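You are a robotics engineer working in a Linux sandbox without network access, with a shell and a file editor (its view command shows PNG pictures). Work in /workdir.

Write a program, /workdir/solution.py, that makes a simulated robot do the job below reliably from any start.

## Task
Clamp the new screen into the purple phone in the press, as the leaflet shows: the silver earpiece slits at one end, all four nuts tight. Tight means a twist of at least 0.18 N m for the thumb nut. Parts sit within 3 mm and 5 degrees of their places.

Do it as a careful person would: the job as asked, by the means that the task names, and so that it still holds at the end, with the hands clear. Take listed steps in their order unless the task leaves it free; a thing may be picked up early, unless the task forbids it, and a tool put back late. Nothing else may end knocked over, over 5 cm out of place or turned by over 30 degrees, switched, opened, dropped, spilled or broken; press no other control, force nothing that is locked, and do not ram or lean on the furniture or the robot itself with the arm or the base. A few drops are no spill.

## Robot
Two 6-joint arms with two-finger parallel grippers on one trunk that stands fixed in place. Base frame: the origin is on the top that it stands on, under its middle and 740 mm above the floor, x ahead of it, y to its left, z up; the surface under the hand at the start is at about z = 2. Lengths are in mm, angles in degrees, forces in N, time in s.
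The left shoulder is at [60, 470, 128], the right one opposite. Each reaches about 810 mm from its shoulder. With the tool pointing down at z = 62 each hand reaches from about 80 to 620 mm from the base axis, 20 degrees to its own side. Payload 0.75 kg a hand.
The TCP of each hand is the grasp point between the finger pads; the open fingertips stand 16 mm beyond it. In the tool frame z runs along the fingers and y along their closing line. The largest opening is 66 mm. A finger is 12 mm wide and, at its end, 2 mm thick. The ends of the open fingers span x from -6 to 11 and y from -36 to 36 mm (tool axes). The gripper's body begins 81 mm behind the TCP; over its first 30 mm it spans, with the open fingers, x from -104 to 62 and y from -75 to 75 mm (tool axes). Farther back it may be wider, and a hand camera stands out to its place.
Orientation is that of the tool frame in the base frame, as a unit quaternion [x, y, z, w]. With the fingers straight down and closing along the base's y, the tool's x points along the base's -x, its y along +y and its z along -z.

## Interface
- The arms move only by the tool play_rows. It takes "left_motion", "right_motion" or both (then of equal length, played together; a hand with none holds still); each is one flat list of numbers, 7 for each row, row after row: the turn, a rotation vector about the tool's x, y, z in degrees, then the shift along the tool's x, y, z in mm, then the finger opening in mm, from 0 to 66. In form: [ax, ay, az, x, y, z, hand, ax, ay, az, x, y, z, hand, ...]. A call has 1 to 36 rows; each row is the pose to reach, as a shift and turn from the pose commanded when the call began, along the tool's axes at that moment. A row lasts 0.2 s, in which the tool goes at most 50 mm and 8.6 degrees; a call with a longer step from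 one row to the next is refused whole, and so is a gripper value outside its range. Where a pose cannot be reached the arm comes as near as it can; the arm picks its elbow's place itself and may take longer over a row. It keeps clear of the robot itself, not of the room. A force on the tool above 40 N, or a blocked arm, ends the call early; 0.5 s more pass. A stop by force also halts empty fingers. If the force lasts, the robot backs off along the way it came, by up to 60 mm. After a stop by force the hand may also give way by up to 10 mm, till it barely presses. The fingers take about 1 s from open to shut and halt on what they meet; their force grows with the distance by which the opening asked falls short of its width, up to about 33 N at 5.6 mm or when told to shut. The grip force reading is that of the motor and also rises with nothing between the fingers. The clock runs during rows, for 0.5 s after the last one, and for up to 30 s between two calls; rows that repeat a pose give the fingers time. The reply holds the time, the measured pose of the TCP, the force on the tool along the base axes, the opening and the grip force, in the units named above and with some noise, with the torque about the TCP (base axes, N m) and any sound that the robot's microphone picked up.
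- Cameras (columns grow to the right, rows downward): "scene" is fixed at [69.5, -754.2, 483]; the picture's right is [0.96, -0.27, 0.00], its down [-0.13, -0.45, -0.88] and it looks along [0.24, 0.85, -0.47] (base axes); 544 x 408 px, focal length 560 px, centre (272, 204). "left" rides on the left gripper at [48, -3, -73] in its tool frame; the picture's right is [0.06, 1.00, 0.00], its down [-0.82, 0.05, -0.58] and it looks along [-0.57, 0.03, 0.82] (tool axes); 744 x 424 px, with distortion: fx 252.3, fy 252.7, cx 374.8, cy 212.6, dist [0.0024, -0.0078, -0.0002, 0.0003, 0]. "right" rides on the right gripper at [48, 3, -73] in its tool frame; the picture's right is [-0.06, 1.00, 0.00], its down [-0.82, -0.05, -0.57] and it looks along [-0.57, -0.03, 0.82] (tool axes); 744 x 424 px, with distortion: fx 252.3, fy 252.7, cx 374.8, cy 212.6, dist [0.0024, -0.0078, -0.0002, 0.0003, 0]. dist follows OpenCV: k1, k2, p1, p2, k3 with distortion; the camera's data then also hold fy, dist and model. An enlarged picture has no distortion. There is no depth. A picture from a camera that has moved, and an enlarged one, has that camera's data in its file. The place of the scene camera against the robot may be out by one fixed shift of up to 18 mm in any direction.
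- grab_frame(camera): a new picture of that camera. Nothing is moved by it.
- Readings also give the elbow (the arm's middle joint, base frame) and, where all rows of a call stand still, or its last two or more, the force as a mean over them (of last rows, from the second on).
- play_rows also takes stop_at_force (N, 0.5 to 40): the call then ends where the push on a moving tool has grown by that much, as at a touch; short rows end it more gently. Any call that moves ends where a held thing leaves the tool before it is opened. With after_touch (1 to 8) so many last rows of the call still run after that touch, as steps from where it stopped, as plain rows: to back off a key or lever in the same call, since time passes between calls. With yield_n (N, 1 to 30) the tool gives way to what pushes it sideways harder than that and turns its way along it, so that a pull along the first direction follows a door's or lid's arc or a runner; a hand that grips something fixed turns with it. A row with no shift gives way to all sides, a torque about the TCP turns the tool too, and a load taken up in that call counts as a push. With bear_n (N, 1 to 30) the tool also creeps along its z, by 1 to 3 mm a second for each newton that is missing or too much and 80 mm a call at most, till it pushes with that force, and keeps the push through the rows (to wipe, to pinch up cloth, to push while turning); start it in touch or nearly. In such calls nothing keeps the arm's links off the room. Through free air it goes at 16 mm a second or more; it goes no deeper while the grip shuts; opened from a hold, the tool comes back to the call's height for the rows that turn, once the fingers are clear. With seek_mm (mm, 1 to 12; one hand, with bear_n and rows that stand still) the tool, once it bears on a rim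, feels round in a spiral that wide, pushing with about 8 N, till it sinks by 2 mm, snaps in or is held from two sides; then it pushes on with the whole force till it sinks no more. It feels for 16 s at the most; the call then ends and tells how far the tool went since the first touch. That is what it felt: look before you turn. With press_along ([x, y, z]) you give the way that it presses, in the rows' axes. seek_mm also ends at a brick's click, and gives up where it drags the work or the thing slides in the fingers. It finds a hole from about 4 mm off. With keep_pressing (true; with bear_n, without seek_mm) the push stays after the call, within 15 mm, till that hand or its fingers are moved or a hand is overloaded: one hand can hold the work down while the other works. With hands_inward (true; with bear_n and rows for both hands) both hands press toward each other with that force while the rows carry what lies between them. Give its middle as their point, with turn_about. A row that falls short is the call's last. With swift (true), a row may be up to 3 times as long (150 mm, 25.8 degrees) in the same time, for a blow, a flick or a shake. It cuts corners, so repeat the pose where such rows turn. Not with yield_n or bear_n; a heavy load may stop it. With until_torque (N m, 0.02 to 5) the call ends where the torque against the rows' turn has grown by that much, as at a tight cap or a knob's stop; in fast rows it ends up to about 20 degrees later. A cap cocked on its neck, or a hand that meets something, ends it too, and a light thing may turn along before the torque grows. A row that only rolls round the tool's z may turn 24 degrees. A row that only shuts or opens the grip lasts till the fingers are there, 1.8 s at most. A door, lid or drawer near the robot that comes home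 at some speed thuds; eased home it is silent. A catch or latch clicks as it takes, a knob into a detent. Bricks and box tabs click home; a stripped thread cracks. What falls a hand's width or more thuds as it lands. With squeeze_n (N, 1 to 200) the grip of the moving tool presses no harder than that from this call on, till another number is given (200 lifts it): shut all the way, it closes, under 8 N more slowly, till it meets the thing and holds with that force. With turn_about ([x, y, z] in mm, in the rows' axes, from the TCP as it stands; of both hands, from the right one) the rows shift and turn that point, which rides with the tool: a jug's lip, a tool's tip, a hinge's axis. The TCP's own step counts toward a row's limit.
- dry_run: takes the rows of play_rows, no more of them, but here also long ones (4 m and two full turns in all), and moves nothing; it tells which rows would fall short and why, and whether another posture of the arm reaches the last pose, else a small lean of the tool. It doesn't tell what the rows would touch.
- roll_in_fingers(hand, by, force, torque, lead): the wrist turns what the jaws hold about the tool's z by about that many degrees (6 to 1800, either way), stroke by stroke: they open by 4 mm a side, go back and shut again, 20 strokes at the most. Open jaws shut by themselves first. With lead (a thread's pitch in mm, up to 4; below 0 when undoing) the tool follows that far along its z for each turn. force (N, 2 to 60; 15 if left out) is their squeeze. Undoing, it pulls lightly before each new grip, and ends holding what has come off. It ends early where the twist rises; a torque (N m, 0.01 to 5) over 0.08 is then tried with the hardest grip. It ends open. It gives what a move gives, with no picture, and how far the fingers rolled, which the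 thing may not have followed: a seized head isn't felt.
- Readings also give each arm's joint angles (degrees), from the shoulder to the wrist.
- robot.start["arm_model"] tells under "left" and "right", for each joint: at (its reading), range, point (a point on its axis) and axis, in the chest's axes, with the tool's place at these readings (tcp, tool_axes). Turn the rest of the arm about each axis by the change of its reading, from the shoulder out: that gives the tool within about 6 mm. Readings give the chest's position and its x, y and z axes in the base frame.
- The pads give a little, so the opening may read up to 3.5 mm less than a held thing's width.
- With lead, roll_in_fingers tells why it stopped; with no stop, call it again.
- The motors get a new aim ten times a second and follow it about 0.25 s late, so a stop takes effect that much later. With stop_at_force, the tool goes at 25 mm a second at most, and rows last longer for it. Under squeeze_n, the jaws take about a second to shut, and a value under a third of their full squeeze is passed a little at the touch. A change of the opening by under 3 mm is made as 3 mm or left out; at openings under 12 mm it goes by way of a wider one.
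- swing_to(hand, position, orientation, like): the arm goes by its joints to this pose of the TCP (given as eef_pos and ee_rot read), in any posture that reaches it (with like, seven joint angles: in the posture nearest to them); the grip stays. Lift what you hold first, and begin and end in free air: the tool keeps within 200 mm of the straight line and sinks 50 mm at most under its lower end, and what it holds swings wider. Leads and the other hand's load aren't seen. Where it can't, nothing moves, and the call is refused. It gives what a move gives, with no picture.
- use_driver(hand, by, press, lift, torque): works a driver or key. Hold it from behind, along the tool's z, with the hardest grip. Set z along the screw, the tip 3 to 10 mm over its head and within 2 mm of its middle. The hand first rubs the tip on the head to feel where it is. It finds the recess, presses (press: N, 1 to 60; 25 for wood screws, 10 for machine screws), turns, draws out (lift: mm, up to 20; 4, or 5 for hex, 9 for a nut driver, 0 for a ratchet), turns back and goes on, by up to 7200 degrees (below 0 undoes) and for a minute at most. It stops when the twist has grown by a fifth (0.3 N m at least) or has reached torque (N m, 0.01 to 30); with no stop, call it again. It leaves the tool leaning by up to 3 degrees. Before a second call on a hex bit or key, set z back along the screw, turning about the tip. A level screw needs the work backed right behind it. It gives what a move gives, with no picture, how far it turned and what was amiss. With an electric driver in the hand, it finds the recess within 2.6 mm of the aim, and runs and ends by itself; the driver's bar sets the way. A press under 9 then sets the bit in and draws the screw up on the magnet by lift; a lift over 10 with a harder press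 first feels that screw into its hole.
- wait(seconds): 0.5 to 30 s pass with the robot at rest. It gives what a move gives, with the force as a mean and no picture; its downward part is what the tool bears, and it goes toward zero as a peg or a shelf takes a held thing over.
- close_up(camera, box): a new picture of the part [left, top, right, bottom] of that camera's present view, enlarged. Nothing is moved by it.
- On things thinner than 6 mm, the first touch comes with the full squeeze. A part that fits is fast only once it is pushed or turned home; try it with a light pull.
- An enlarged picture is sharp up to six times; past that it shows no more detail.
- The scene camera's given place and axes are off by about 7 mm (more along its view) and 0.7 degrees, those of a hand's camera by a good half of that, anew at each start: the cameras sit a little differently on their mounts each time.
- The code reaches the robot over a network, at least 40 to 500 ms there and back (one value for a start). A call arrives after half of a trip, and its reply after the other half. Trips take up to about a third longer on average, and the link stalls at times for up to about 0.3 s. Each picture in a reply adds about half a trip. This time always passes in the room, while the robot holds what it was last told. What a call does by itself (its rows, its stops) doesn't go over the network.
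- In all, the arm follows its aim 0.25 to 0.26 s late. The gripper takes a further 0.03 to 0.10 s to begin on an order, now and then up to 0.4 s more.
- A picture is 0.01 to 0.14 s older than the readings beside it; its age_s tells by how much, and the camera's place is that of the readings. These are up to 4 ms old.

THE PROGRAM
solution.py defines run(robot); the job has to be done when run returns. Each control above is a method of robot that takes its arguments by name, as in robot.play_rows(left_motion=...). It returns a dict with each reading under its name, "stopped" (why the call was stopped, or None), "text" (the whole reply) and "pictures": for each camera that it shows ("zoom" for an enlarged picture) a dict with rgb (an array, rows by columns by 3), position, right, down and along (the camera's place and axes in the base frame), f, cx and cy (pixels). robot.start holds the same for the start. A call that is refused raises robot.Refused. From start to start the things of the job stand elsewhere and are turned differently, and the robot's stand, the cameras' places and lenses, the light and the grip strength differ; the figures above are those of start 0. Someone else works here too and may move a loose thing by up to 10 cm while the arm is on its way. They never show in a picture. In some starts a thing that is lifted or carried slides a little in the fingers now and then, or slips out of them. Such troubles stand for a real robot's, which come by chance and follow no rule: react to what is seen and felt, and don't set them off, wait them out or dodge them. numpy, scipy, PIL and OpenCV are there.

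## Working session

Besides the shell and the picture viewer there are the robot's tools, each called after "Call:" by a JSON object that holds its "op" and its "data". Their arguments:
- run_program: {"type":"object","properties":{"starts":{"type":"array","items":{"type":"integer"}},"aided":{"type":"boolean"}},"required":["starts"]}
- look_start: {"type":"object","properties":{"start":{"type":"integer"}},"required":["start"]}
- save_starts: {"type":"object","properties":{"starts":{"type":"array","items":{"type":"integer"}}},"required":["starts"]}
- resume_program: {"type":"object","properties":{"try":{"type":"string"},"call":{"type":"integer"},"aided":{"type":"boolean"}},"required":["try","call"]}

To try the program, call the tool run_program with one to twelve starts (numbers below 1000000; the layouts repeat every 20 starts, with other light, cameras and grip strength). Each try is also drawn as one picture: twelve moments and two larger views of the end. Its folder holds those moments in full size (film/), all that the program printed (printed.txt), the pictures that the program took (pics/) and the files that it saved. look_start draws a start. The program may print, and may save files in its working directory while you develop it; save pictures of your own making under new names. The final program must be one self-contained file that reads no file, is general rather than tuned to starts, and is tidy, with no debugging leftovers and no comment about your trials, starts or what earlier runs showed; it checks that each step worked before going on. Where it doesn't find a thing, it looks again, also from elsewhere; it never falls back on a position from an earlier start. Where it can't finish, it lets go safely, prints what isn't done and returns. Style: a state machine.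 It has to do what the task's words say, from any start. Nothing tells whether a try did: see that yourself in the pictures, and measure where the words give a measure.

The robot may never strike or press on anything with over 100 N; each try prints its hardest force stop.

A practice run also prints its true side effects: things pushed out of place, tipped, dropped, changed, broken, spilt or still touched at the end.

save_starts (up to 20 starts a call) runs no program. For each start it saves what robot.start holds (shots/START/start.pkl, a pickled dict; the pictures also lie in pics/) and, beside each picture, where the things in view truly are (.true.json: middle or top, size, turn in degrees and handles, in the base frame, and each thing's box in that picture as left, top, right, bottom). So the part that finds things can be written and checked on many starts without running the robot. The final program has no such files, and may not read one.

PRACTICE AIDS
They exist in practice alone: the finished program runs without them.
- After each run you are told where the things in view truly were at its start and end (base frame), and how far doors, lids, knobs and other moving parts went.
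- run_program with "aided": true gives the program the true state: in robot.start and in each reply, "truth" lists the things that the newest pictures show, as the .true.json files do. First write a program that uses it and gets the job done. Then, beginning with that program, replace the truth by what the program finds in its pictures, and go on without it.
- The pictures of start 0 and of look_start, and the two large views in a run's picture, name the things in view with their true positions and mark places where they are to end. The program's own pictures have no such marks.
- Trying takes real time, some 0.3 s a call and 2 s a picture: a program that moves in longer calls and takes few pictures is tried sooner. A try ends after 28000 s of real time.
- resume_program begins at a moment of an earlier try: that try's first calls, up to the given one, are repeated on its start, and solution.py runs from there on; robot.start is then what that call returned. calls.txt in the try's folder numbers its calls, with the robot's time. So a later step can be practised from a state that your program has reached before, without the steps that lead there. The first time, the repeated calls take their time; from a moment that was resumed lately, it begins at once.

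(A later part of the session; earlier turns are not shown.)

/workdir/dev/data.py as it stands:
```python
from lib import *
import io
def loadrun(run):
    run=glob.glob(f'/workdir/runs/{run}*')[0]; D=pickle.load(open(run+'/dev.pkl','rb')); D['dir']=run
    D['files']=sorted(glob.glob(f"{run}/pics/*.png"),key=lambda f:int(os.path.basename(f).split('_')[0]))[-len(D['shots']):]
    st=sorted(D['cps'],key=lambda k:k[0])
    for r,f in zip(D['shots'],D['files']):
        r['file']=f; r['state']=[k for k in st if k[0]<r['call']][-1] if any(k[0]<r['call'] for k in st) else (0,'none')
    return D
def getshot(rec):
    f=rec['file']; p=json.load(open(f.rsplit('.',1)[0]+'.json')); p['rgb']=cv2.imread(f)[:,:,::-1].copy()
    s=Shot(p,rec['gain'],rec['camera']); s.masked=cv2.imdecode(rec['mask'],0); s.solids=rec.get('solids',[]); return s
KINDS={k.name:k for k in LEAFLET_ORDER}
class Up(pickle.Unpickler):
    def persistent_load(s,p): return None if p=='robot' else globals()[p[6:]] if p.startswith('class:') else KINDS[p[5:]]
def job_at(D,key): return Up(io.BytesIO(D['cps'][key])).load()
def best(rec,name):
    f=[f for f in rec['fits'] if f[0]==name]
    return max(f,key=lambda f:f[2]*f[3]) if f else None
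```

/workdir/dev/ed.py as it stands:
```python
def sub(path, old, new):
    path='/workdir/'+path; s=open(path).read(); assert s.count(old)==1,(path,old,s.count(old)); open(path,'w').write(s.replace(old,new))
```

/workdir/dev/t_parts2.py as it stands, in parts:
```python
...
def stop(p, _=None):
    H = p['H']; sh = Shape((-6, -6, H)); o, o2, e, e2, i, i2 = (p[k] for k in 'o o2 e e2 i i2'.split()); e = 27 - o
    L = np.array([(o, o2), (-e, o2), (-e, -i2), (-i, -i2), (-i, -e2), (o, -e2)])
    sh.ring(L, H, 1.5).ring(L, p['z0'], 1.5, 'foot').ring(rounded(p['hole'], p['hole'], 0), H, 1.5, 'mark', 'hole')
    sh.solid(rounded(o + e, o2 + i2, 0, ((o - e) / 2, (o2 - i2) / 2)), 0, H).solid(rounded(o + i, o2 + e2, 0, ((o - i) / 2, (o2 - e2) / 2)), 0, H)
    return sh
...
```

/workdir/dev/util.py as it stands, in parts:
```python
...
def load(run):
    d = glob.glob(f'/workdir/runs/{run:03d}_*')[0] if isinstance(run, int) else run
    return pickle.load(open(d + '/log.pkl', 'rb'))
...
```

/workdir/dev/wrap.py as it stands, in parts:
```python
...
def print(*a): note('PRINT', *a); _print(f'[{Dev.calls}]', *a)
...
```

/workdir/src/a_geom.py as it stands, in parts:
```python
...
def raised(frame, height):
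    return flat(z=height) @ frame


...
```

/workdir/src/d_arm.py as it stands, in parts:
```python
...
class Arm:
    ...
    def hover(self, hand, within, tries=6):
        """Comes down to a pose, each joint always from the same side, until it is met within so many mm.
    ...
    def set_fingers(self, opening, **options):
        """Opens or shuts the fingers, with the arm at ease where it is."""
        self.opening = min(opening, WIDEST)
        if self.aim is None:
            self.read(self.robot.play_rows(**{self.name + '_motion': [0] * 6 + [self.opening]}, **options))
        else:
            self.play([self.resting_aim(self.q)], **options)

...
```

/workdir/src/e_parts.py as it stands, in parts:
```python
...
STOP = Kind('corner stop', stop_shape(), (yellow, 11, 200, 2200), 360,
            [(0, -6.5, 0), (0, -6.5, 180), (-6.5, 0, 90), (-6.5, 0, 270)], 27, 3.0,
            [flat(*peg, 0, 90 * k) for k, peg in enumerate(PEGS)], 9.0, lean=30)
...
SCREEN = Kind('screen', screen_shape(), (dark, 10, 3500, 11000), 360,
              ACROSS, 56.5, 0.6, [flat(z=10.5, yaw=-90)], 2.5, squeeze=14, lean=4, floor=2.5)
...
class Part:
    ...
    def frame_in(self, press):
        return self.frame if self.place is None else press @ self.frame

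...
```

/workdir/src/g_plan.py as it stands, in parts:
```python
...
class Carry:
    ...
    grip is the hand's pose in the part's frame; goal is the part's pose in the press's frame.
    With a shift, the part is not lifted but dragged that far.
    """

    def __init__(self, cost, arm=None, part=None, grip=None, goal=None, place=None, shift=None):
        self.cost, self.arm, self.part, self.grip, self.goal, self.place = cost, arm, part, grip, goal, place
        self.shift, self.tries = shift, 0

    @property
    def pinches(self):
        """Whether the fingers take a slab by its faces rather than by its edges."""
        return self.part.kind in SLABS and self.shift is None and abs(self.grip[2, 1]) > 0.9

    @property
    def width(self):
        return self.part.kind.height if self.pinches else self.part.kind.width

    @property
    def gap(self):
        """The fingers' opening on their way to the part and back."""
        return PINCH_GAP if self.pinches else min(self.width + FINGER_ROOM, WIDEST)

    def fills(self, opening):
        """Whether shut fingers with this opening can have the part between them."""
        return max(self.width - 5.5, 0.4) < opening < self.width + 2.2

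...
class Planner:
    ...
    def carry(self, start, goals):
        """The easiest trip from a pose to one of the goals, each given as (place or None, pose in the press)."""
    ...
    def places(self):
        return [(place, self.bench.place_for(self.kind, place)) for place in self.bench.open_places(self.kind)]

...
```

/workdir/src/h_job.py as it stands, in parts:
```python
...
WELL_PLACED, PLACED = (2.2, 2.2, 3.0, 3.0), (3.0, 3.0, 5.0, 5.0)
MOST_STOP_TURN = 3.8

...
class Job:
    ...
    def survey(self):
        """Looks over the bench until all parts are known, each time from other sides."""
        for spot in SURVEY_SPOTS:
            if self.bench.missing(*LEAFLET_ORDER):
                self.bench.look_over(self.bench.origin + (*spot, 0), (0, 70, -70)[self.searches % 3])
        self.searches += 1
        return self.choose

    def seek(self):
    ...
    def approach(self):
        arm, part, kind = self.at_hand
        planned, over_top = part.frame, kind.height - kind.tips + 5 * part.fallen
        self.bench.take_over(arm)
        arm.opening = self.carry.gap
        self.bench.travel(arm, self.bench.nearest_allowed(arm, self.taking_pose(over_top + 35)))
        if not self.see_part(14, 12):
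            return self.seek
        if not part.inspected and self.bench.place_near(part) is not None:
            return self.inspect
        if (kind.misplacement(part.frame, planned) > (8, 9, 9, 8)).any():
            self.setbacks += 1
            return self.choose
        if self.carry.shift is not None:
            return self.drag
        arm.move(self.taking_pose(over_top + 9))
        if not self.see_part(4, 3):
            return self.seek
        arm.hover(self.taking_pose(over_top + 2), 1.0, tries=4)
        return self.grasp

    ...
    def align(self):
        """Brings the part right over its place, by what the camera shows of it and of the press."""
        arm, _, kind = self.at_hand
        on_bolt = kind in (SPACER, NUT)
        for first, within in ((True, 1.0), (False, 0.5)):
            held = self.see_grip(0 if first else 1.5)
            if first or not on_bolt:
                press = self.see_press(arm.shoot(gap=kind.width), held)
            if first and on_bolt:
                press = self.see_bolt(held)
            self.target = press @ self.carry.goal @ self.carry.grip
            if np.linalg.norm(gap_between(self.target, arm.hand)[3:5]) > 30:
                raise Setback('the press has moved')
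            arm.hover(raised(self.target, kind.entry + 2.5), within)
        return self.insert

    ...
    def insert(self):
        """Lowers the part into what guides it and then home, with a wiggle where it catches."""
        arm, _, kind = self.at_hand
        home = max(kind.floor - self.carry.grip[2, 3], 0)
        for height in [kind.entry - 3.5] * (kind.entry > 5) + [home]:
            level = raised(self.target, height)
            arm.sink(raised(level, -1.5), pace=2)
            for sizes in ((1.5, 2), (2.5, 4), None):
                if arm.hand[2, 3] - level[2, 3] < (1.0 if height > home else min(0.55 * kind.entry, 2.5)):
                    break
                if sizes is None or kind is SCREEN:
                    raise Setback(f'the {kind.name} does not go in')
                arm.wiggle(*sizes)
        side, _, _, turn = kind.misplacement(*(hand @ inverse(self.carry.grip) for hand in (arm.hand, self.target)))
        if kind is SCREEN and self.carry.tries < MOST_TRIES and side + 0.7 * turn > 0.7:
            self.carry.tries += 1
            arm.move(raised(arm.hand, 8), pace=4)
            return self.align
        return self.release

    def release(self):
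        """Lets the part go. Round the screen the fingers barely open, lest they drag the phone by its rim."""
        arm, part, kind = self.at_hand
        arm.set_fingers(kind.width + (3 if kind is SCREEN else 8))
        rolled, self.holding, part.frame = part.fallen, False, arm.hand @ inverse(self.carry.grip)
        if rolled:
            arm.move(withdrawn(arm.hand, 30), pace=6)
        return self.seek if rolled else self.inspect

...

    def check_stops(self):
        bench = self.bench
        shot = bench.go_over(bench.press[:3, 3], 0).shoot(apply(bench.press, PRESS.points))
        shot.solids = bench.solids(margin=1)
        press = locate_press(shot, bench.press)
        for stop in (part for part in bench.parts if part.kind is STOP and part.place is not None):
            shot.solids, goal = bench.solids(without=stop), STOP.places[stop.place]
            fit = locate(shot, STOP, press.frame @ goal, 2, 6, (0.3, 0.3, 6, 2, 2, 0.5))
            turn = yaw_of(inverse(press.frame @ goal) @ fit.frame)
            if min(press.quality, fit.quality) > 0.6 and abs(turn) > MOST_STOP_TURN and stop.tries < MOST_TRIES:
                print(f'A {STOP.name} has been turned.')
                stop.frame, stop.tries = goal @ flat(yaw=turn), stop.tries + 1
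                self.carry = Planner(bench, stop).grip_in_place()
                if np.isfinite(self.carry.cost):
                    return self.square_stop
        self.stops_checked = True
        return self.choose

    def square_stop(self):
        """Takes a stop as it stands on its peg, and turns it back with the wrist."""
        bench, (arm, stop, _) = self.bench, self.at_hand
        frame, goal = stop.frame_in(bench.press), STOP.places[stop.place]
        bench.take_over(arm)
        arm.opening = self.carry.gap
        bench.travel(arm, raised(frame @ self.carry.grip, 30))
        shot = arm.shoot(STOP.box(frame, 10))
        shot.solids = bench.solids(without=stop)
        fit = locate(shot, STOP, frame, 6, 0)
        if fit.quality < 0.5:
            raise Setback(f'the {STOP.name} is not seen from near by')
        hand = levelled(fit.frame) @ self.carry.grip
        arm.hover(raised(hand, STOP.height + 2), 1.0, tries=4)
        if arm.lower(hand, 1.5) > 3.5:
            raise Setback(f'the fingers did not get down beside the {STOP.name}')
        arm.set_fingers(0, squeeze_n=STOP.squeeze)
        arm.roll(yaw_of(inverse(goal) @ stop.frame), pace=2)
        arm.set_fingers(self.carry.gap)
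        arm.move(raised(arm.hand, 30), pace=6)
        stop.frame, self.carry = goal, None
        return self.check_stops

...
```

Call:
{"op": "resume_program", "data": {"try": "053_start101", "call": 263}}

```text
start 101: the program ran to its end; ended at 541 s after 13 calls; force stops 0; side effects: none; picture: runs/055_start101/film.png
truly, at the start (base frame, mm): corner stop middle [401.0, 170.0, 8.0], turned 142.0 degrees; corner stop middle [116.0, 225.0, 8.0], turned 64.0 degrees; corner stop middle [231.0, 228.0, 8.0], turned -11.0 degrees; corner stop middle [172.0, 273.0, 8.0], turned -92.0 degrees; base pad middle [320.0, 102.0, 12.0], turned -90.0 degrees; glued phone body middle [308.0, 258.0, 6.0], turned -96.0 degrees; new screen middle [315.0, -41.0, 10.0], turned -90.0 degrees; top pad middle [283.0, -244.0, 6.0], turned -82.0 degrees; pressure plate middle [157.0, -213.0, 20.0], turned 105.0 degrees; nylon spacer middle [401.0, 7.0, 7.0], turned 16.0 degrees; nylon spacer middle [171.0, 226.0, 7.0], turned -106.0 degrees; nylon spacer middle [215.0, 178.0, 7.0], turned 154.0 degrees; nylon spacer middle [373.0, 241.0, 7.0], turned 36.0 degrees; thumb nut middle [399.0, 79.0, 9.0], turned -95.0 degrees; thumb nut middle [257.0, -142.0, 9.0], turned -86.0 degrees; thumb nut middle [393.0, -66.0, 9.0], turned -103.0 degrees
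truly, at the end (base frame, mm): corner stop middle [169.0, -34.0, 24.0], turned 180.0 degrees; corner stop middle [168.0, 94.0, 24.0], turned 89.0 degrees; corner stop middle [231.0, 94.0, 24.0], turned 0.0 degrees; corner stop middle [231.0, -34.0, 24.0], turned -90.0 degrees; base pad middle [200.0, 30.0, 21.0], turned -90.0 degrees; glued phone body middle [199.0, 30.0, 27.0], turned -89.0 degrees; new screen middle [200.0, 29.0, 30.0], turned -89.0 degrees; top pad middle [200.0, 30.0, 35.0], turned -90.0 degrees; pressure plate middle [157.0, -213.0, 20.0], turned 105.0 degrees; nylon spacer middle [401.0, 7.0, 7.0], turned 16.0 degrees; nylon spacer middle [171.0, 226.0, 7.0], turned -106.0 degrees; nylon spacer middle [215.0, 178.0, 7.0], turned 154.0 degrees; nylon spacer middle [373.0, 241.0, 7.0], turned 36.0 degrees; thumb nut middle [399.0, 79.0, 9.0], turned -95.0 degrees; thumb nut middle [257.0, -142.0, 9.0], turned -86.0 degrees; thumb nut middle [393.0, -66.0, 9.0], turned -103.0 degrees
[266] A corner stop has been turned.
calls 276 sim 540 real 49 cpu 2
```

```bash
cd /workdir; cut -c1-190 runs/054_start97/notes.txt | head -36; python3 build.py resume 053_start97 283 release resume 053_start101 236 release resume 053_start106 272 release set "Job.stops_checked=False; STOP_AT=lambda job,name: name=='approach' and job.carry.part.kind is PLATE"
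```

```text
[338 0] STATE choose
[338 0] STATE check_stops
[339 480]   move r 15 to [ 361.1 -470.3  235.1] dq [-64.8 -54.3  47.   -3.7  16.3  24.9] miss [ 0.08  0.42 -0.04  1.1  -0.34 -2.87] F [2.2, -0.5, -1.1] w 63.9
[340 484]   move l 13 to [272.7 113.  233.6] dq [-58.2  23.4 -26.2   0.3   3.1   0.6] miss [ 0.01 -0.12 -0.38 -3.8   2.49  3.58] F [-3.5, 5.6, -3.4] w 14.1
[341 484]   press q0.94 n136 [ 0.06 -0.02 -0.13  0.33  0.6   0.28] sd [0.07 0.12 0.23]
[341 484]   locate corner stop q0.99 n91 [336.03 147.5   18.54] gap [-0.02 -0.02  5.01  0.14  0.18  0.17] tilt 0.1
[341 484] PRINT A corner stop has been turned.
[341 484] STATE square_stop
[342 491]   move l 29 to [329.6 153.3  51.1] dq [  13.3    0.6   35.9   -8.4  -44.4 -136.5] miss [-0.42 -0.17  0.25  1.34 -1.3   0.88] F [0.5, -0.5, 0.0] w 39.1
[343 491]   locate corner stop q0.99 n82 [335.84 146.68  18.25] gap [-0.04  0.76 -0.3   0.43 -0.12  0.25] tilt 0.8
[346 496]   hover 3 miss [-0.22 -0.34 -0.    0.28  0.08  0.02] trim [-0.01  0.31 -0.52  0.13  0.34 -0.24] F [0.4, -0.5, 2.5]
[347 498]   sink z 20.9 miss [-0.16 -0.42  0.09  1.37 -0.65 -0.08] F [-0.3, 0.2, 2.5] w 39.1
[348 499]   fingers (0,) {'squeeze_n': 20} w 26.4 grip 17.6
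[349 500]   roll [5.] {'pace': 2} q5 -140.0 -135.7 lag 0.79 at [329.5 155.7  19.8] T [0.02, 0.06, 0.08] F [-0.8, 1.6, -0.3] w 26.4 
[350 501]   fingers (39.0,) {} w 39.3 grip 0.0
[351 503]   move l 6 to [329.6 154.6  48.8] dq [-0.  -3.  -2.3  0.6  5.2 -1. ] miss [-0.14 -0.09 -0.14 -0.03  0.27 -1.41] F [-0.5, 1.3, -0.8] w 39.3
[351 503] STATE check_stops
[352 510]   move l 28 to [276.8 111.  229.1] dq [-13.    0.3 -36.9   8.3  45.1 131.3] miss [ 0.08  0.15  0.18  0.32  0.44 -0.92] F [1.0, -0.2, -1.8] w 15.8
[353 510]   press q0.96 n147 [ 0.04  0.05 -0.18 -0.2   0.32  0.23] sd [0.07 0.1  0.22]
[353 510]   locate corner stop q0.99 n88 [335.19 146.69  18.41] gap [-0.02 -0.03  0.72 -0.24 -0.32  0.17] tilt 0.0
[353 510]   locate corner stop q0.98 n59 [334.43   5.24  18.2 ] gap [-0.04  0.   -0.45  0.44 -0.18  0.05] tilt 0.1
[353 510]   locate corner stop q1.00 n86 [259.88 147.69  18.52] gap [-0.01 -0.02 -0.01  0.04 -0.1   0.2 ] tilt 0.0
[353 510]   locate corner stop q0.95 n69 [258.13   6.41  18.28] gap [-0.04 -0.   -0.75 -0.26  0.22  0.06] tilt 0.1
[353 510] STATE choose
[353 510] STATE approach pressure plate left place 0 cost 6.1 lean 20 shift None at [-2.44 -1.41]
/workdir/runs/053_start97 (283, 'release')
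/workdir/runs/053_start101 (236, 'release')Traceback (most recent call last):
  File "/workdir/build.py", line 10, in <module>
    key = next(k for k in cps if k[0] == int(a[2]) and (k[1] == a[3] or not any(j == (int(a[2]), a[3]) for j in cps)))
StopIteration
```

Call:
{"op": "resume_program", "data": {"try": "053_start97", "call": 283}}

```text
start 97: the program ran to its end; ended at 420 s after 5 calls; force stops 0; side effects: sp screen is still touched; picture: runs/056_start97/film.png
truly, at the start (base frame, mm): corner stop middle [484.0, 215.0, 8.0], turned -2.0 degrees; corner stop middle [242.0, 369.0, 8.0], turned -23.0 degrees; corner stop middle [352.0, 400.0, 7.0], turned 165.0 degrees; corner stop middle [265.0, 221.0, 8.0], turned 148.0 degrees; base pad middle [418.0, 157.0, 12.0], turned -93.0 degrees; glued phone body middle [405.0, 302.0, 6.0], turned -90.0 degrees; new screen middle [420.0, 8.0, 10.0], turned -90.0 degrees; top pad middle [344.0, -140.0, 6.0], turned -88.0 degrees; pressure plate middle [213.0, -124.0, 20.0], turned 58.0 degrees; nylon spacer middle [535.0, 378.0, 5.0], turned -37.0 degrees; nylon spacer middle [290.0, 326.0, 7.0], turned 54.0 degrees; nylon spacer middle [493.0, 382.0, 7.0], turned -73.0 degrees; nylon spacer middle [291.0, 371.0, 7.0], turned -90.0 degrees; thumb nut middle [493.0, 115.0, 9.0], turned 127.0 degrees; thumb nut middle [485.0, 16.0, 9.0], turned -157.0 degrees; thumb nut middle [485.0, -46.0, 9.0], turned -82.0 degrees
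truly, at the end (base frame, mm): corner stop middle [312.0, 143.0, 24.0], turned 1.0 degrees; corner stop middle [305.0, 15.0, 24.0], turned -92.0 degrees; corner stop middle [249.0, 147.0, 24.0], turned 87.0 degrees; corner stop middle [242.0, 18.0, 24.0], turned 177.0 degrees; base pad middle [278.0, 80.0, 21.0], turned -93.0 degrees; glued phone body middle [277.0, 80.0, 27.0], turned -94.0 degrees; new screen middle [363.0, 474.0, 243.0], turned 8.0 degrees; top pad middle [344.0, -140.0, 6.0], turned -88.0 degrees; pressure plate middle [213.0, -124.0, 20.0], turned 58.0 degrees; nylon spacer middle [535.0, 378.0, 5.0], turned -37.0 degrees; nylon spacer middle [290.0, 326.0, 7.0], turned 54.0 degrees; nylon spacer middle [493.0, 382.0, 7.0], turned -73.0 degrees; nylon spacer middle [291.0, 371.0, 7.0], turned -90.0 degrees; thumb nut middle [493.0, 115.0, 9.0], turned 127.0 degrees; thumb nut middle [485.0, 16.0, 9.0], turned -157.0 degrees; thumb nut middle [485.0, -46.0, 9.0], turned -82.0 degrees
1] Setback in check_stops: the right arm has no way over a place
[341] Setback in check_stops: the right arm has no way over a place
[341] Setback in check_stops: the right arm has no way over a place
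[341] Setback in check_stops: the right arm has no way over a place
[341] Setback in check_stops: the right arm has no way over a place
[341] Setback in check_stops: the right arm has no way over a place
[341] Setback in check_stops: the right arm has no way over a place
[341] Setback in check_stops: the right arm has no way over a place
[341] Setback in check_stops: the right arm has no way over a place
[341] Setback in check_stops: the right arm has no way over a place
[341] Setback in check_stops: the right arm has no way over a place
[341] Setback in check_stops: the right arm has no way over a place
[341] Setback in check_stops: the right arm has no way over a place
[341] Setback in check_stops: the right arm has no way over a place
[341] Setback in check_stops: the right arm has no way over a place
[341] Setback in check_stops: the right arm has no way over a place
[341] Setback in check_stops: the right arm has no way over a place
[341] Setback in check_stops: the right arm has no way over a place
[341] Setback in check_stops: the right arm has no way over a place
[341] Setback in check_stops: the right arm has no way over a place
[341] Setback in check_stops: the right arm has no way over a place
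[341] Setback in check_stops: the right arm has no way over a place
[341] Setback in check_stops: the right arm has no way over a place
[341] Setback in check_stops: the right arm has no way over a place
[341] Setback in check_stops: the right arm has no way over a place
[341] Setback in check_stops: the right arm has no way over a place
[341] Setback in check_stops: the right arm has no way over a place
[341] Setback in check_stops: the right arm has no way over a place
[341] Setback in check_stops: the right arm has no way over a place
[341] Setback in check_stops: the right arm has no way over a place
[343] Setback in finish: the right arm has no way over a place
[343] Setback in finish: the right arm has no way over a place
[343] Setback in finish: the right arm has no way over a place
[343] Setback in finish: the right arm has no way over a place
[343] Setback in finish: the right arm has no way over a place
[343] Not done: 1 x pressure plate to place, 4 x spacer to place, 4 x thumb nut to place, 4 x thumb nut to tighten.
calls 343 sim 420 real 36 cpu 1
```

Call:
{"op": "resume_program", "data": {"try": "053_start101", "call": 236}}

```text
start 101: the program ran to its end; ended at 467 s after 3 calls; force stops 0; side effects: none; picture: runs/057_start101/film.png
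truly, at the start (base frame, mm): corner stop middle [401.0, 170.0, 8.0], turned 142.0 degrees; corner stop middle [116.0, 225.0, 8.0], turned 64.0 degrees; corner stop middle [231.0, 228.0, 8.0], turned -11.0 degrees; corner stop middle [172.0, 273.0, 8.0], turned -92.0 degrees; base pad middle [320.0, 102.0, 12.0], turned -90.0 degrees; glued phone body middle [308.0, 258.0, 6.0], turned -96.0 degrees; new screen middle [315.0, -41.0, 10.0], turned -90.0 degrees; top pad middle [283.0, -244.0, 6.0], turned -82.0 degrees; pressure plate middle [157.0, -213.0, 20.0], turned 105.0 degrees; nylon spacer middle [401.0, 7.0, 7.0], turned 16.0 degrees; nylon spacer middle [171.0, 226.0, 7.0], turned -106.0 degrees; nylon spacer middle [215.0, 178.0, 7.0], turned 154.0 degrees; nylon spacer middle [373.0, 241.0, 7.0], turned 36.0 degrees; thumb nut middle [399.0, 79.0, 9.0], turned -95.0 degrees; thumb nut middle [257.0, -142.0, 9.0], turned -86.0 degrees; thumb nut middle [393.0, -66.0, 9.0], turned -103.0 degrees
truly, at the end (base frame, mm): corner stop middle [169.0, -34.0, 24.0], turned 180.0 degrees; corner stop middle [169.0, 94.0, 24.0], turned 89.0 degrees; corner stop middle [231.0, 94.0, 24.0], turned 0.0 degrees; corner stop middle [231.0, -34.0, 24.0], turned -90.0 degrees; base pad middle [200.0, 30.0, 21.0], turned -90.0 degrees; glued phone body middle [199.0, 29.0, 27.0], turned -89.0 degrees; new screen middle [199.0, 30.0, 30.0], turned -89.0 degrees; top pad middle [283.0, -244.0, 6.0], turned -82.0 degrees; pressure plate middle [157.0, -213.0, 20.0], turned 105.0 degrees; nylon spacer middle [401.0, 7.0, 7.0], turned 16.0 degrees; nylon spacer middle [171.0, 226.0, 7.0], turned -106.0 degrees; nylon spacer middle [215.0, 178.0, 7.0], turned 154.0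 degrees; nylon spacer middle [373.0, 241.0, 7.0], turned 36.0 degrees; thumb nut middle [399.0, 79.0, 9.0], turned -95.0 degrees; thumb nut middle [257.0, -142.0, 9.0], turned -86.0 degrees; thumb nut middle [393.0, -66.0, 9.0], turned -103.0 degrees
calls 266 sim 466 real 26 cpu 2
```

Call:
{"op": "resume_program", "data": {"try": "053_start106", "call": 272}}

```text
start 106: the program ran to its end; ended at 417 s after 5 calls; force stops 0; side effects: sp screen is still touched; picture: runs/058_start106/film.png
truly, at the start (base frame, mm): corner stop middle [248.0, 238.0, 8.0], turned 2.0 degrees; corner stop middle [247.0, 337.0, 8.0], turned 14.0 degrees; corner stop middle [196.0, 401.0, 7.0], turned -159.0 degrees; corner stop middle [163.0, 350.0, 8.0], turned 7.0 degrees; base pad middle [367.0, 162.0, 12.0], turned -95.0 degrees; glued phone body middle [316.0, 319.0, 6.0], turned 84.0 degrees; new screen middle [370.0, -2.0, 10.0], turned -93.0 degrees; top pad middle [398.0, -155.0, 6.0], turned 89.0 degrees; pressure plate middle [182.0, -110.0, 20.0], turned 171.0 degrees; nylon spacer middle [176.0, 253.0, 7.0], turned 145.0 degrees; nylon spacer middle [388.0, 263.0, 7.0], turned -65.0 degrees; nylon spacer middle [158.0, 4.0, 6.0], turned -118.0 degrees; nylon spacer middle [441.0, 251.0, 7.0], turned -101.0 degrees; thumb nut middle [448.0, 127.0, 9.0], turned -76.0 degrees; thumb nut middle [454.0, 0.0, 9.0], turned -165.0 degrees; thumb nut middle [322.0, -135.0, 9.0], turned -80.0 degrees
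truly, at the end (base frame, mm): corner stop middle [259.0, 143.0, 24.0], turned -2.0 degrees; corner stop middle [196.0, 147.0, 24.0], turned 86.0 degrees; corner stop middle [188.0, 19.0, 24.0], turned 175.0 degrees; corner stop middle [250.0, 15.0, 24.0], turned -91.0 degrees; base pad middle [223.0, 82.0, 21.0], turned -94.0 degrees; glued phone body middle [224.0, 80.0, 27.0], turned -94.0 degrees; new screen middle [362.0, 474.0, 241.0], turned 11.0 degrees; top pad middle [398.0, -155.0, 6.0], turned 89.0 degrees; pressure plate middle [182.0, -110.0, 20.0], turned 171.0 degrees; nylon spacer middle [176.0, 253.0, 7.0], turned 145.0 degrees; nylon spacer middle [388.0, 263.0, 7.0], turned -65.0 degrees; nylon spacer middle [144.0, 5.0, 5.0], turned -115.0 degrees; nylon spacer middle [441.0, 251.0, 7.0], turned -101.0 degrees; thumb nut middle [448.0, 127.0, 9.0], turned -76.0 degrees; thumb nut middle [454.0, 0.0, 9.0], turned -165.0 degrees; thumb nut middle [322.0, -135.0, 9.0], turned -80.0 degrees
1] Setback in check_stops: the right arm has no way over a place
[341] Setback in check_stops: the right arm has no way over a place
[341] Setback in check_stops: the right arm has no way over a place
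[341] Setback in check_stops: the right arm has no way over a place
[341] Setback in check_stops: the right arm has no way over a place
[341] Setback in check_stops: the right arm has no way over a place
[341] Setback in check_stops: the right arm has no way over a place
[341] Setback in check_stops: the right arm has no way over a place
[341] Setback in check_stops: the right arm has no way over a place
[341] Setback in check_stops: the right arm has no way over a place
[341] Setback in check_stops: the right arm has no way over a place
[341] Setback in check_stops: the right arm has no way over a place
[341] Setback in check_stops: the right arm has no way over a place
[341] Setback in check_stops: the right arm has no way over a place
[341] Setback in check_stops: the right arm has no way over a place
[341] Setback in check_stops: the right arm has no way over a place
[341] Setback in check_stops: the right arm has no way over a place
[341] Setback in check_stops: the right arm has no way over a place
[341] Setback in check_stops: the right arm has no way over a place
[341] Setback in check_stops: the right arm has no way over a place
[341] Setback in check_stops: the right arm has no way over a place
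[341] Setback in check_stops: the right arm has no way over a place
[341] Setback in check_stops: the right arm has no way over a place
[341] Setback in check_stops: the right arm has no way over a place
[341] Setback in check_stops: the right arm has no way over a place
[341] Setback in check_stops: the right arm has no way over a place
[341] Setback in check_stops: the right arm has no way over a place
[341] Setback in check_stops: the right arm has no way over a place
[341] Setback in check_stops: the right arm has no way over a place
[341] Setback in check_stops: the right arm has no way over a place
[343] Setback in finish: the right arm has no way over a place
[343] Setback in finish: the right arm has no way over a place
[343] Setback in finish: the right arm has no way over a place
[343] Setback in finish: the right arm has no way over a place
[343] Setback in finish: the right arm has no way over a place
[343] Not done: 1 x pressure plate to place, 4 x spacer to place, 4 x thumb nut to place, 4 x thumb nut to tighten.
calls 343 sim 417 real 34 cpu 2
```

```bash
cd /workdir; python3 build.py resume 053_start97 283 release resume 053_start101 236 release set "Job.stops_checked=False; STOP_AT=lambda job,name: name=='approach' and job.carry.part.kind is PLATE"
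```

```text
/workdir/runs/053_start97 (283, 'release')
/workdir/runs/053_start101 (236, 'release')
2109 lines
```

Call:
{"op": "resume_program", "data": {"try": "053_start97", "call": 283}}

```text
start 97: the program ran to its end; ended at 482 s after 44 calls; force stops 0; side effects: none; picture: runs/059_start97/film.png
truly, at the start (base frame, mm): corner stop middle [484.0, 215.0, 8.0], turned -2.0 degrees; corner stop middle [242.0, 369.0, 8.0], turned -23.0 degrees; corner stop middle [352.0, 400.0, 7.0], turned 165.0 degrees; corner stop middle [265.0, 221.0, 8.0], turned 148.0 degrees; base pad middle [418.0, 157.0, 12.0], turned -93.0 degrees; glued phone body middle [405.0, 302.0, 6.0], turned -90.0 degrees; new screen middle [420.0, 8.0, 10.0], turned -90.0 degrees; top pad middle [344.0, -140.0, 6.0], turned -88.0 degrees; pressure plate middle [213.0, -124.0, 20.0], turned 58.0 degrees; nylon spacer middle [535.0, 378.0, 5.0], turned -37.0 degrees; nylon spacer middle [290.0, 326.0, 7.0], turned 54.0 degrees; nylon spacer middle [493.0, 382.0, 7.0], turned -73.0 degrees; nylon spacer middle [291.0, 371.0, 7.0], turned -90.0 degrees; thumb nut middle [493.0, 115.0, 9.0], turned 127.0 degrees; thumb nut middle [485.0, 16.0, 9.0], turned -157.0 degrees; thumb nut middle [485.0, -46.0, 9.0], turned -82.0 degrees
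truly, at the end (base frame, mm): corner stop middle [331.0, 144.0, 24.0], turned 2.0 degrees; corner stop middle [332.0, 15.0, 24.0], turned -89.0 degrees; corner stop middle [269.0, 144.0, 24.0], turned 90.0 degrees; corner stop middle [269.0, 16.0, 24.0], turned 179.0 degrees; base pad middle [301.0, 79.0, 21.0], turned -90.0 degrees; glued phone body middle [301.0, 79.0, 27.0], turned -90.0 degrees; new screen middle [301.0, 79.0, 30.0], turned -90.0 degrees; top pad middle [299.0, 79.0, 35.0], turned -89.0 degrees; pressure plate middle [213.0, -124.0, 20.0], turned 58.0 degrees; nylon spacer middle [290.0, 326.0, 7.0], turned 54.0 degrees; nylon spacer middle [291.0, 371.0, 7.0], turned -90.0 degrees; thumb nut middle [493.0, 115.0, 9.0], turned 127.0 degrees; thumb nut middle [485.0, 16.0, 9.0], turned -157.0 degrees; thumb nut middle [485.0, -46.0, 9.0], turned -82.0 degrees; thumb nut middle [483.0, -176.0, 9.0], turned 106.0 degrees; press base middle [300.0, 80.0, 35.0], turned -90.0 degrees
[316] A corner stop has been turned.
calls 327 sim 482 real 105 cpu 3
```

Call:
{"op": "resume_program", "data": {"try": "053_start101", "call": 236}}

```text
start 101: the program ran to its end; ended at 521 s after 35 calls; force stops 0; side effects: none; picture: runs/060_start101/film.png
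truly, at the start (base frame, mm): corner stop middle [401.0, 170.0, 8.0], turned 142.0 degrees; corner stop middle [116.0, 225.0, 8.0], turned 64.0 degrees; corner stop middle [231.0, 228.0, 8.0], turned -11.0 degrees; corner stop middle [172.0, 273.0, 8.0], turned -92.0 degrees; base pad middle [320.0, 102.0, 12.0], turned -90.0 degrees; glued phone body middle [308.0, 258.0, 6.0], turned -96.0 degrees; new screen middle [315.0, -41.0, 10.0], turned -90.0 degrees; top pad middle [283.0, -244.0, 6.0], turned -82.0 degrees; pressure plate middle [157.0, -213.0, 20.0], turned 105.0 degrees; nylon spacer middle [401.0, 7.0, 7.0], turned 16.0 degrees; nylon spacer middle [171.0, 226.0, 7.0], turned -106.0 degrees; nylon spacer middle [215.0, 178.0, 7.0], turned 154.0 degrees; nylon spacer middle [373.0, 241.0, 7.0], turned 36.0 degrees; thumb nut middle [399.0, 79.0, 9.0], turned -95.0 degrees; thumb nut middle [257.0, -142.0, 9.0], turned -86.0 degrees; thumb nut middle [393.0, -66.0, 9.0], turned -103.0 degrees
truly, at the end (base frame, mm): corner stop middle [169.0, -34.0, 24.0], turned 180.0 degrees; corner stop middle [168.0, 94.0, 24.0], turned 86.0 degrees; corner stop middle [231.0, 94.0, 24.0], turned 0.0 degrees; corner stop middle [231.0, -34.0, 24.0], turned -90.0 degrees; base pad middle [200.0, 30.0, 21.0], turned -90.0 degrees; glued phone body middle [200.0, 30.0, 27.0], turned -89.0 degrees; new screen middle [200.0, 29.0, 30.0], turned -89.0 degrees; top pad middle [200.0, 31.0, 35.0], turned -90.0 degrees; pressure plate middle [157.0, -213.0, 20.0], turned 105.0 degrees; nylon spacer middle [401.0, 7.0, 7.0], turned 16.0 degrees; nylon spacer middle [171.0, 226.0, 7.0], turned -106.0 degrees; nylon spacer middle [215.0, 178.0, 7.0], turned 154.0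 degrees; nylon spacer middle [373.0, 241.0, 7.0], turned 36.0 degrees; thumb nut middle [399.0, 79.0, 9.0], turned -95.0 degrees; thumb nut middle [257.0, -142.0, 9.0], turned -86.0 degrees; thumb nut middle [393.0, -66.0, 9.0], turned -103.0 degrees
calls 271 sim 520 real 94 cpu 3
```

```bash
cd /workdir; head -9 runs/059_start97/notes.txt | cut -c1-170; grep -A6 "STATE check_stops" runs/059_start97/notes.txt | grep "locate corner" | cut -c1-130;  head -9 runs/060_start101/notes.txt | cut -c1-170; grep "locate corner" runs/060_start101/notes.txt | cut -c1-130; cd dev; python3 - <<'E'
from data import *
for run,c0 in (('053_start97',282),('059_start97',284),('053_start101',235),('060_start101',237),('053_start96'[:0]+'053_start99',None)):
    D=pickle.load(open(glob.glob(f'/workdir/runs/{run}*')[0]+'/dev.pkl','rb'))
    if c0 is None: continue
    for c,n,kw,r in D['log']:
        if c0<=c<=c0+2-2*run.startswith(('059','060')) and n=='play_rows':
            a='left' if 'left_motion' in kw else 'right'; rows=np.reshape(kw[a+'_motion'],(-1,7))
            print(run,c,'last row',rows[-1].round(2),'n',len(rows),'pos',r[a+'_eef_pos'],'F',r[a+'_force'],'w',r[a+'_grip_width'],np.round(r[a+'_joint angles'],1))
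E
```

```text
[283 0] STATE release
[284 408]   fingers (59.5,) {} w 59.8 grip 0.0
[284 408] STATE inspect
[285 410]   move l 6 to [297.3  73.8  76.7] dq [-0.  -3.2 -4.1  0.1  7.4 -0.3] miss [ 0.14 -0.    0.23  0.34 -0.18 -0.25] F [0.1, -0.3, -0.9] w 59.8
[286 412]   move l 1 to [297.8  87.9  75.1] dq [ 1.  -2.3  3.7 -0.1 -1.4  1.1] miss [ 0.07  0.2   0.1   0.43 -0.91 -0.79] F [4.6, -6.2, -0.6] w 59.8
[287 412]   locate screen q0.64 n89 [298.3   80.39  32.59] gap [-0.89  0.   -1.04  1.31  4.27 -2.12] tilt 0.8
[288 412]   press q0.98 n114 [ 0.03  0.07 -0.   -0.12  0.19  0.08] sd [0.08 0.11 0.14]
[288 412]   MIS inspect screen [4.13 4.01 0.8  1.1 ] [0.67 4.07 4.01]
[289 412]   SEATED (np.True_, array([2.04, 1.56]))
[316 458]   locate corner stop q1.00 n83 [335.6  147.06  18.46] gap [-0.02 -0.04  4.98 -0.05  0.08  0.15] tilt 0.1
[327 482]   locate corner stop q1.00 n85 [335.39 147.17  18.52] gap [-0.02 -0.04  1.74 -0.29 -0.17  0.15] tilt 0.1
[327 482]   locate corner stop q1.00 n66 [334.79   5.6   18.19] gap [-0.04 -0.01  0.49  0.42 -0.15  0.05] tilt 0.1
[327 482]   locate corner stop q1.00 n84 [260.11 147.96  18.58] gap [-0.01 -0.01  0.36  0.02 -0.08  0.17] tilt 0.1
[327 482]   locate corner stop q0.95 n74 [258.55   6.65  18.26] gap [-0.04 -0.01 -0.59 -0.22  0.21  0.08] tilt 0.1
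[236 0] STATE release
[237 457]   fingers (59.5,) {} w 60.0 grip 0.5
[237 457] STATE inspect
[238 460]   move r 6 to [197.4  34.2  75.8] dq [ 0.1 -2.  -5.4  0.   7.4 -0.1] miss [-0.19  0.02 -0.05 -0.26 -1.29 -1.2 ] F [0.3, 1.5, -0.2] w 59.7
[239 461]   move r 1 to [196.4  19.7  74.9] dq [-0.4 -3.5  6.1 -0.  -2.6 -0.4] miss [ 0.09 -0.01 -0.05 -0.85  0.49 -1.23] F [1.2, 5.4, -0.1] w 59.7
[240 461]   locate screen q0.81 n113 [196.7   30.26  31.47] gap [-0.84 -2.44  0.67 -0.97 -0.53 -0.07] tilt 2.4
[241 461]   press q0.92 n109 [ 0.08  0.13 -0.04 -0.33 -0.34  0.01] sd [0.08 0.1  0.15]
[241 461]   MIS inspect screen [1.   2.96 2.55 0.56] [-1.   -0.07  2.96]
[242 461]   SEATED (np.True_, array([-1.78,  1.91]))
[271 520]   locate corner stop q0.97 n89 [234.99 102.74  18.45] gap [-0.01 -0.03 -0.09 -0.06 -0.15  0.12] tilt 0.1
[271 520]   locate corner stop q1.00 n86 [159.38 102.86  18.58] gap [-0.01 -0.   -3.8  -0.08  0.02  0.14] tilt 0.2
[271 520]   locate corner stop q0.97 n78 [235.2  -38.59  18.02] gap [-0.02 -0.02  0.51  0.06  0.12  0.07] tilt 0.1
[271 520]   locate corner stop q0.91 n32 [159.47 -38.49  18.05] gap [-0.01  0.   -0.18 -0.07  0.27 -0.01] tilt 0.2
053_start97 282 last row [-0.04  0.02  0.05 -0.29  0.34 -0.23  0.  ] n 5 pos [301.4, 79.2, 45.3] F [-0.2, -1.2, 7.1] w 55.9 [ 58.1  25.    0.   90.7   0.6  62.  -28.5]
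053_start97 283 last row [ 0.    0.   -0.   -0.9  -1.77  1.22  0.  ] n 2 pos [301.4, 79.2, 45.2] F [-1.9, 0.6, 8.5] w 55.9 [ 58.1  25.    0.   90.7   0.6  62.  -28.5]
053_start97 284 last row [ -0.34  -0.73   0.08  -3.23  -0.93 -10.51  64.5 ] n 1 pos [297.9, 77.9, 45.1] F [-1.8, -1.5, 2.0] w 64.3 [ 58.4  25.    0.   90.7   0.9  62.1 -28.6]
059_start97 284 last row [ -0.34  -0.73   0.08  -3.23  -0.93 -10.51  59.5 ] n 1 pos [300.9, 79.2, 45.6] F [-1.7, 2.3, 0.3] w 59.8 [ 58.1  25.    0.   90.6   0.6  62.2 -28.6]
053_start101 235 last row [-0.06  0.03  0.1  -0.11  0.3  -0.16  0.  ] n 5 pos [198.7, 39.3, 42.5] F [1.7, 2.0, 2.3] w 55.9 [ 76.3  40.4   0.   64.2  -4.1  76.1 -13.9]
053_start101 236 last row [-0.   -0.    0.    0.39 -2.11  3.07  0.  ] n 2 pos [198.5, 39.6, 41.1] F [-1.4, -8.8, 2.2] w 55.9 [ 76.3  40.6   0.   64.3  -4.   75.9 -14. ]
053_start101 237 last row [ 0.38 -0.95  0.23 -0.98 -1.73 -9.56 64.5 ] n 1 pos [199.3, 39.1, 41.0] F [1.7, 5.9, -0.5] w 65.0 [ 76.2  40.6   0.   64.2  -4.   76.  -14.1]
060_start101 237 last row [ 0.38 -0.95  0.23 -0.98 -1.73 -9.56 59.5 ] n 1 pos [198.3, 39.9, 40.8] F [1.6, 5.5, -0.3] w 60.0 [ 76.2  40.6   0.   64.2  -3.9  75.9 -14.1]
```

```bash
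cd /workdir/dev; python3 - <<'E'
from ed import sub
sub('src/h_job.py',"""        \"\"\"Lets the part go. Round the screen the fingers barely open, lest they drag the phone by its rim.\"\"\"
        arm, part, kind = self.at_hand
        arm.set_fingers(kind.width + (3 if kind is SCREEN else 8))
""","""        arm, part, kind = self.at_hand
        arm.set_fingers(kind.width + 8)
""")
sub('src/h_job.py',"MOST_STOP_TURN = 3.8","MOST_STOP_TURN = 4.0")
sub('src/h_job.py',"arm.hover(raised(self.target, kind.entry + 2.5), within)","arm.hover(raised(self.target, max(kind.entry, self.carry.drop) + 2.5), within)")
sub('src/h_job.py',"        home = max(kind.floor - self.carry.grip[2, 3], 0)\n","        home = self.carry.drop\n")
sub('src/g_plan.py',"""    def fills(self, opening):""","""    @property
    def drop(self):
        \"\"\"How far over its place the part is when the fingertips are as low as they may go.\"\"\"
        return max(self.part.kind.floor - self.grip[2, 3], 0)

    def fills(self, opening):""")
sub('src/h_job.py',"""    def check_stops(self):
        bench = self.bench
""","""    def check_stops(self):
        bench, self.stops_checked = self.bench, True
""")
sub('src/h_job.py',"""        self.stops_checked = True
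        return self.choose
""","""        return self.choose
""")
sub('src/h_job.py',"""        frame, goal = stop.frame_in(bench.press), STOP.places[stop.place]
""","""        frame, goal, self.stops_checked = stop.frame_in(bench.press), STOP.places[stop.place], False
""")
E
cd ..; grep -E "STATE (align|insert)" runs/053_start97/notes.txt | awk -F'[][ ]' '$2+0>260 && $2+0<290'; python3 build.py resume 053_start97 $(grep -E "STATE align" runs/053_start97/notes.txt | awk -F'[][ ]' '$2+0>260 && $2+0<290 {print $2; exit}') align set "Job.stops_checked=False; STOP_AT=lambda job,name: name=='approach' and job.carry.part.kind is PLATE"; awk 'length>125 {print FILENAME": "FNR": "length}' src/*.py
```

```text
[269 391] STATE align
[282 406] STATE insert
/workdir/runs/053_start97 (269, 'align')
2111 lines
src/e_parts.py: 144: 127
src/f_bench.py: 114: 127
src/f_bench.py: 239: 129
src/g_plan.py: 70: 127
src/g_plan.py: 112: 131
src/g_plan.py: 192: 128
src/h_job.py: 541: 127
```

```bash
cd /workdir; ls; ls src; wc -l src/*.py; cat build.py
```

```text
build.py
dev
exp
pics
runs
shots
solution.py
src
src_bak_026
src_bak_032
src_bak_035
src_bak_041
src_bak_044
src_bak_046pre
src_bak_053
src_bak_ctx
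start0
tmp
a_geom.py
b_shapes.py
c_vision.py
d_arm.py
e_parts.py
f_bench.py
g_plan.py
h_job.py
   104 src/a_geom.py
    89 src/b_shapes.py
   194 src/c_vision.py
   310 src/d_arm.py
   260 src/e_parts.py
   250 src/f_bench.py
   241 src/g_plan.py
   545 src/h_job.py
  1993 total
"""build.py [final] | [resume RUN CALL STATE] [set 'python code'] [exp file]"""
import sys, glob, pickle, base64, zlib
src = '\n\n'.join(open(f).read().rstrip('\n') + '\n' for f in sorted(glob.glob('/workdir/src/*.py')))
a = sys.argv[1:]
if a[:1] != ['final']:
    settings = ''
    while a:
        if a[0] == 'resume':
            d = glob.glob(f'/workdir/runs/{a[1]}*')[0]; cps = pickle.load(open(d + '/dev.pkl', 'rb'))['cps']
            key = next(k for k in cps if k[0] == int(a[2]) and (k[1] == a[3] or not any(j == (int(a[2]), a[3]) for j in cps)))
            log = pickle.load(open(d + '/dev.pkl', 'rb'))['log']; last = [r for c, n, kw, r in log if c <= key[0] and 'left_eef_pos' in r][-1]
            settings += f'RESUME.append(({key[0]}, {a[3]!r}, {base64.b64encode(zlib.compress(cps[key]))!r}, {last["left_eef_pos"] + last["right_eef_pos"] + [last["t"]]!r}))\n'; print(d, key); a = a[4:]
        elif a[0] == 'set': settings += a[1] + '\n'; a = a[2:]
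        elif a[0] == 'exp': settings += open(a[1]).read() + '\n'; a = a[2:]
    src += open('/workdir/dev/wrap.py').read().replace('#SETTINGS', settings)
compile(src, 'solution.py', 'exec'); open('/workdir/solution.py', 'w').write(src); print(len(src.splitlines()), 'lines')
```

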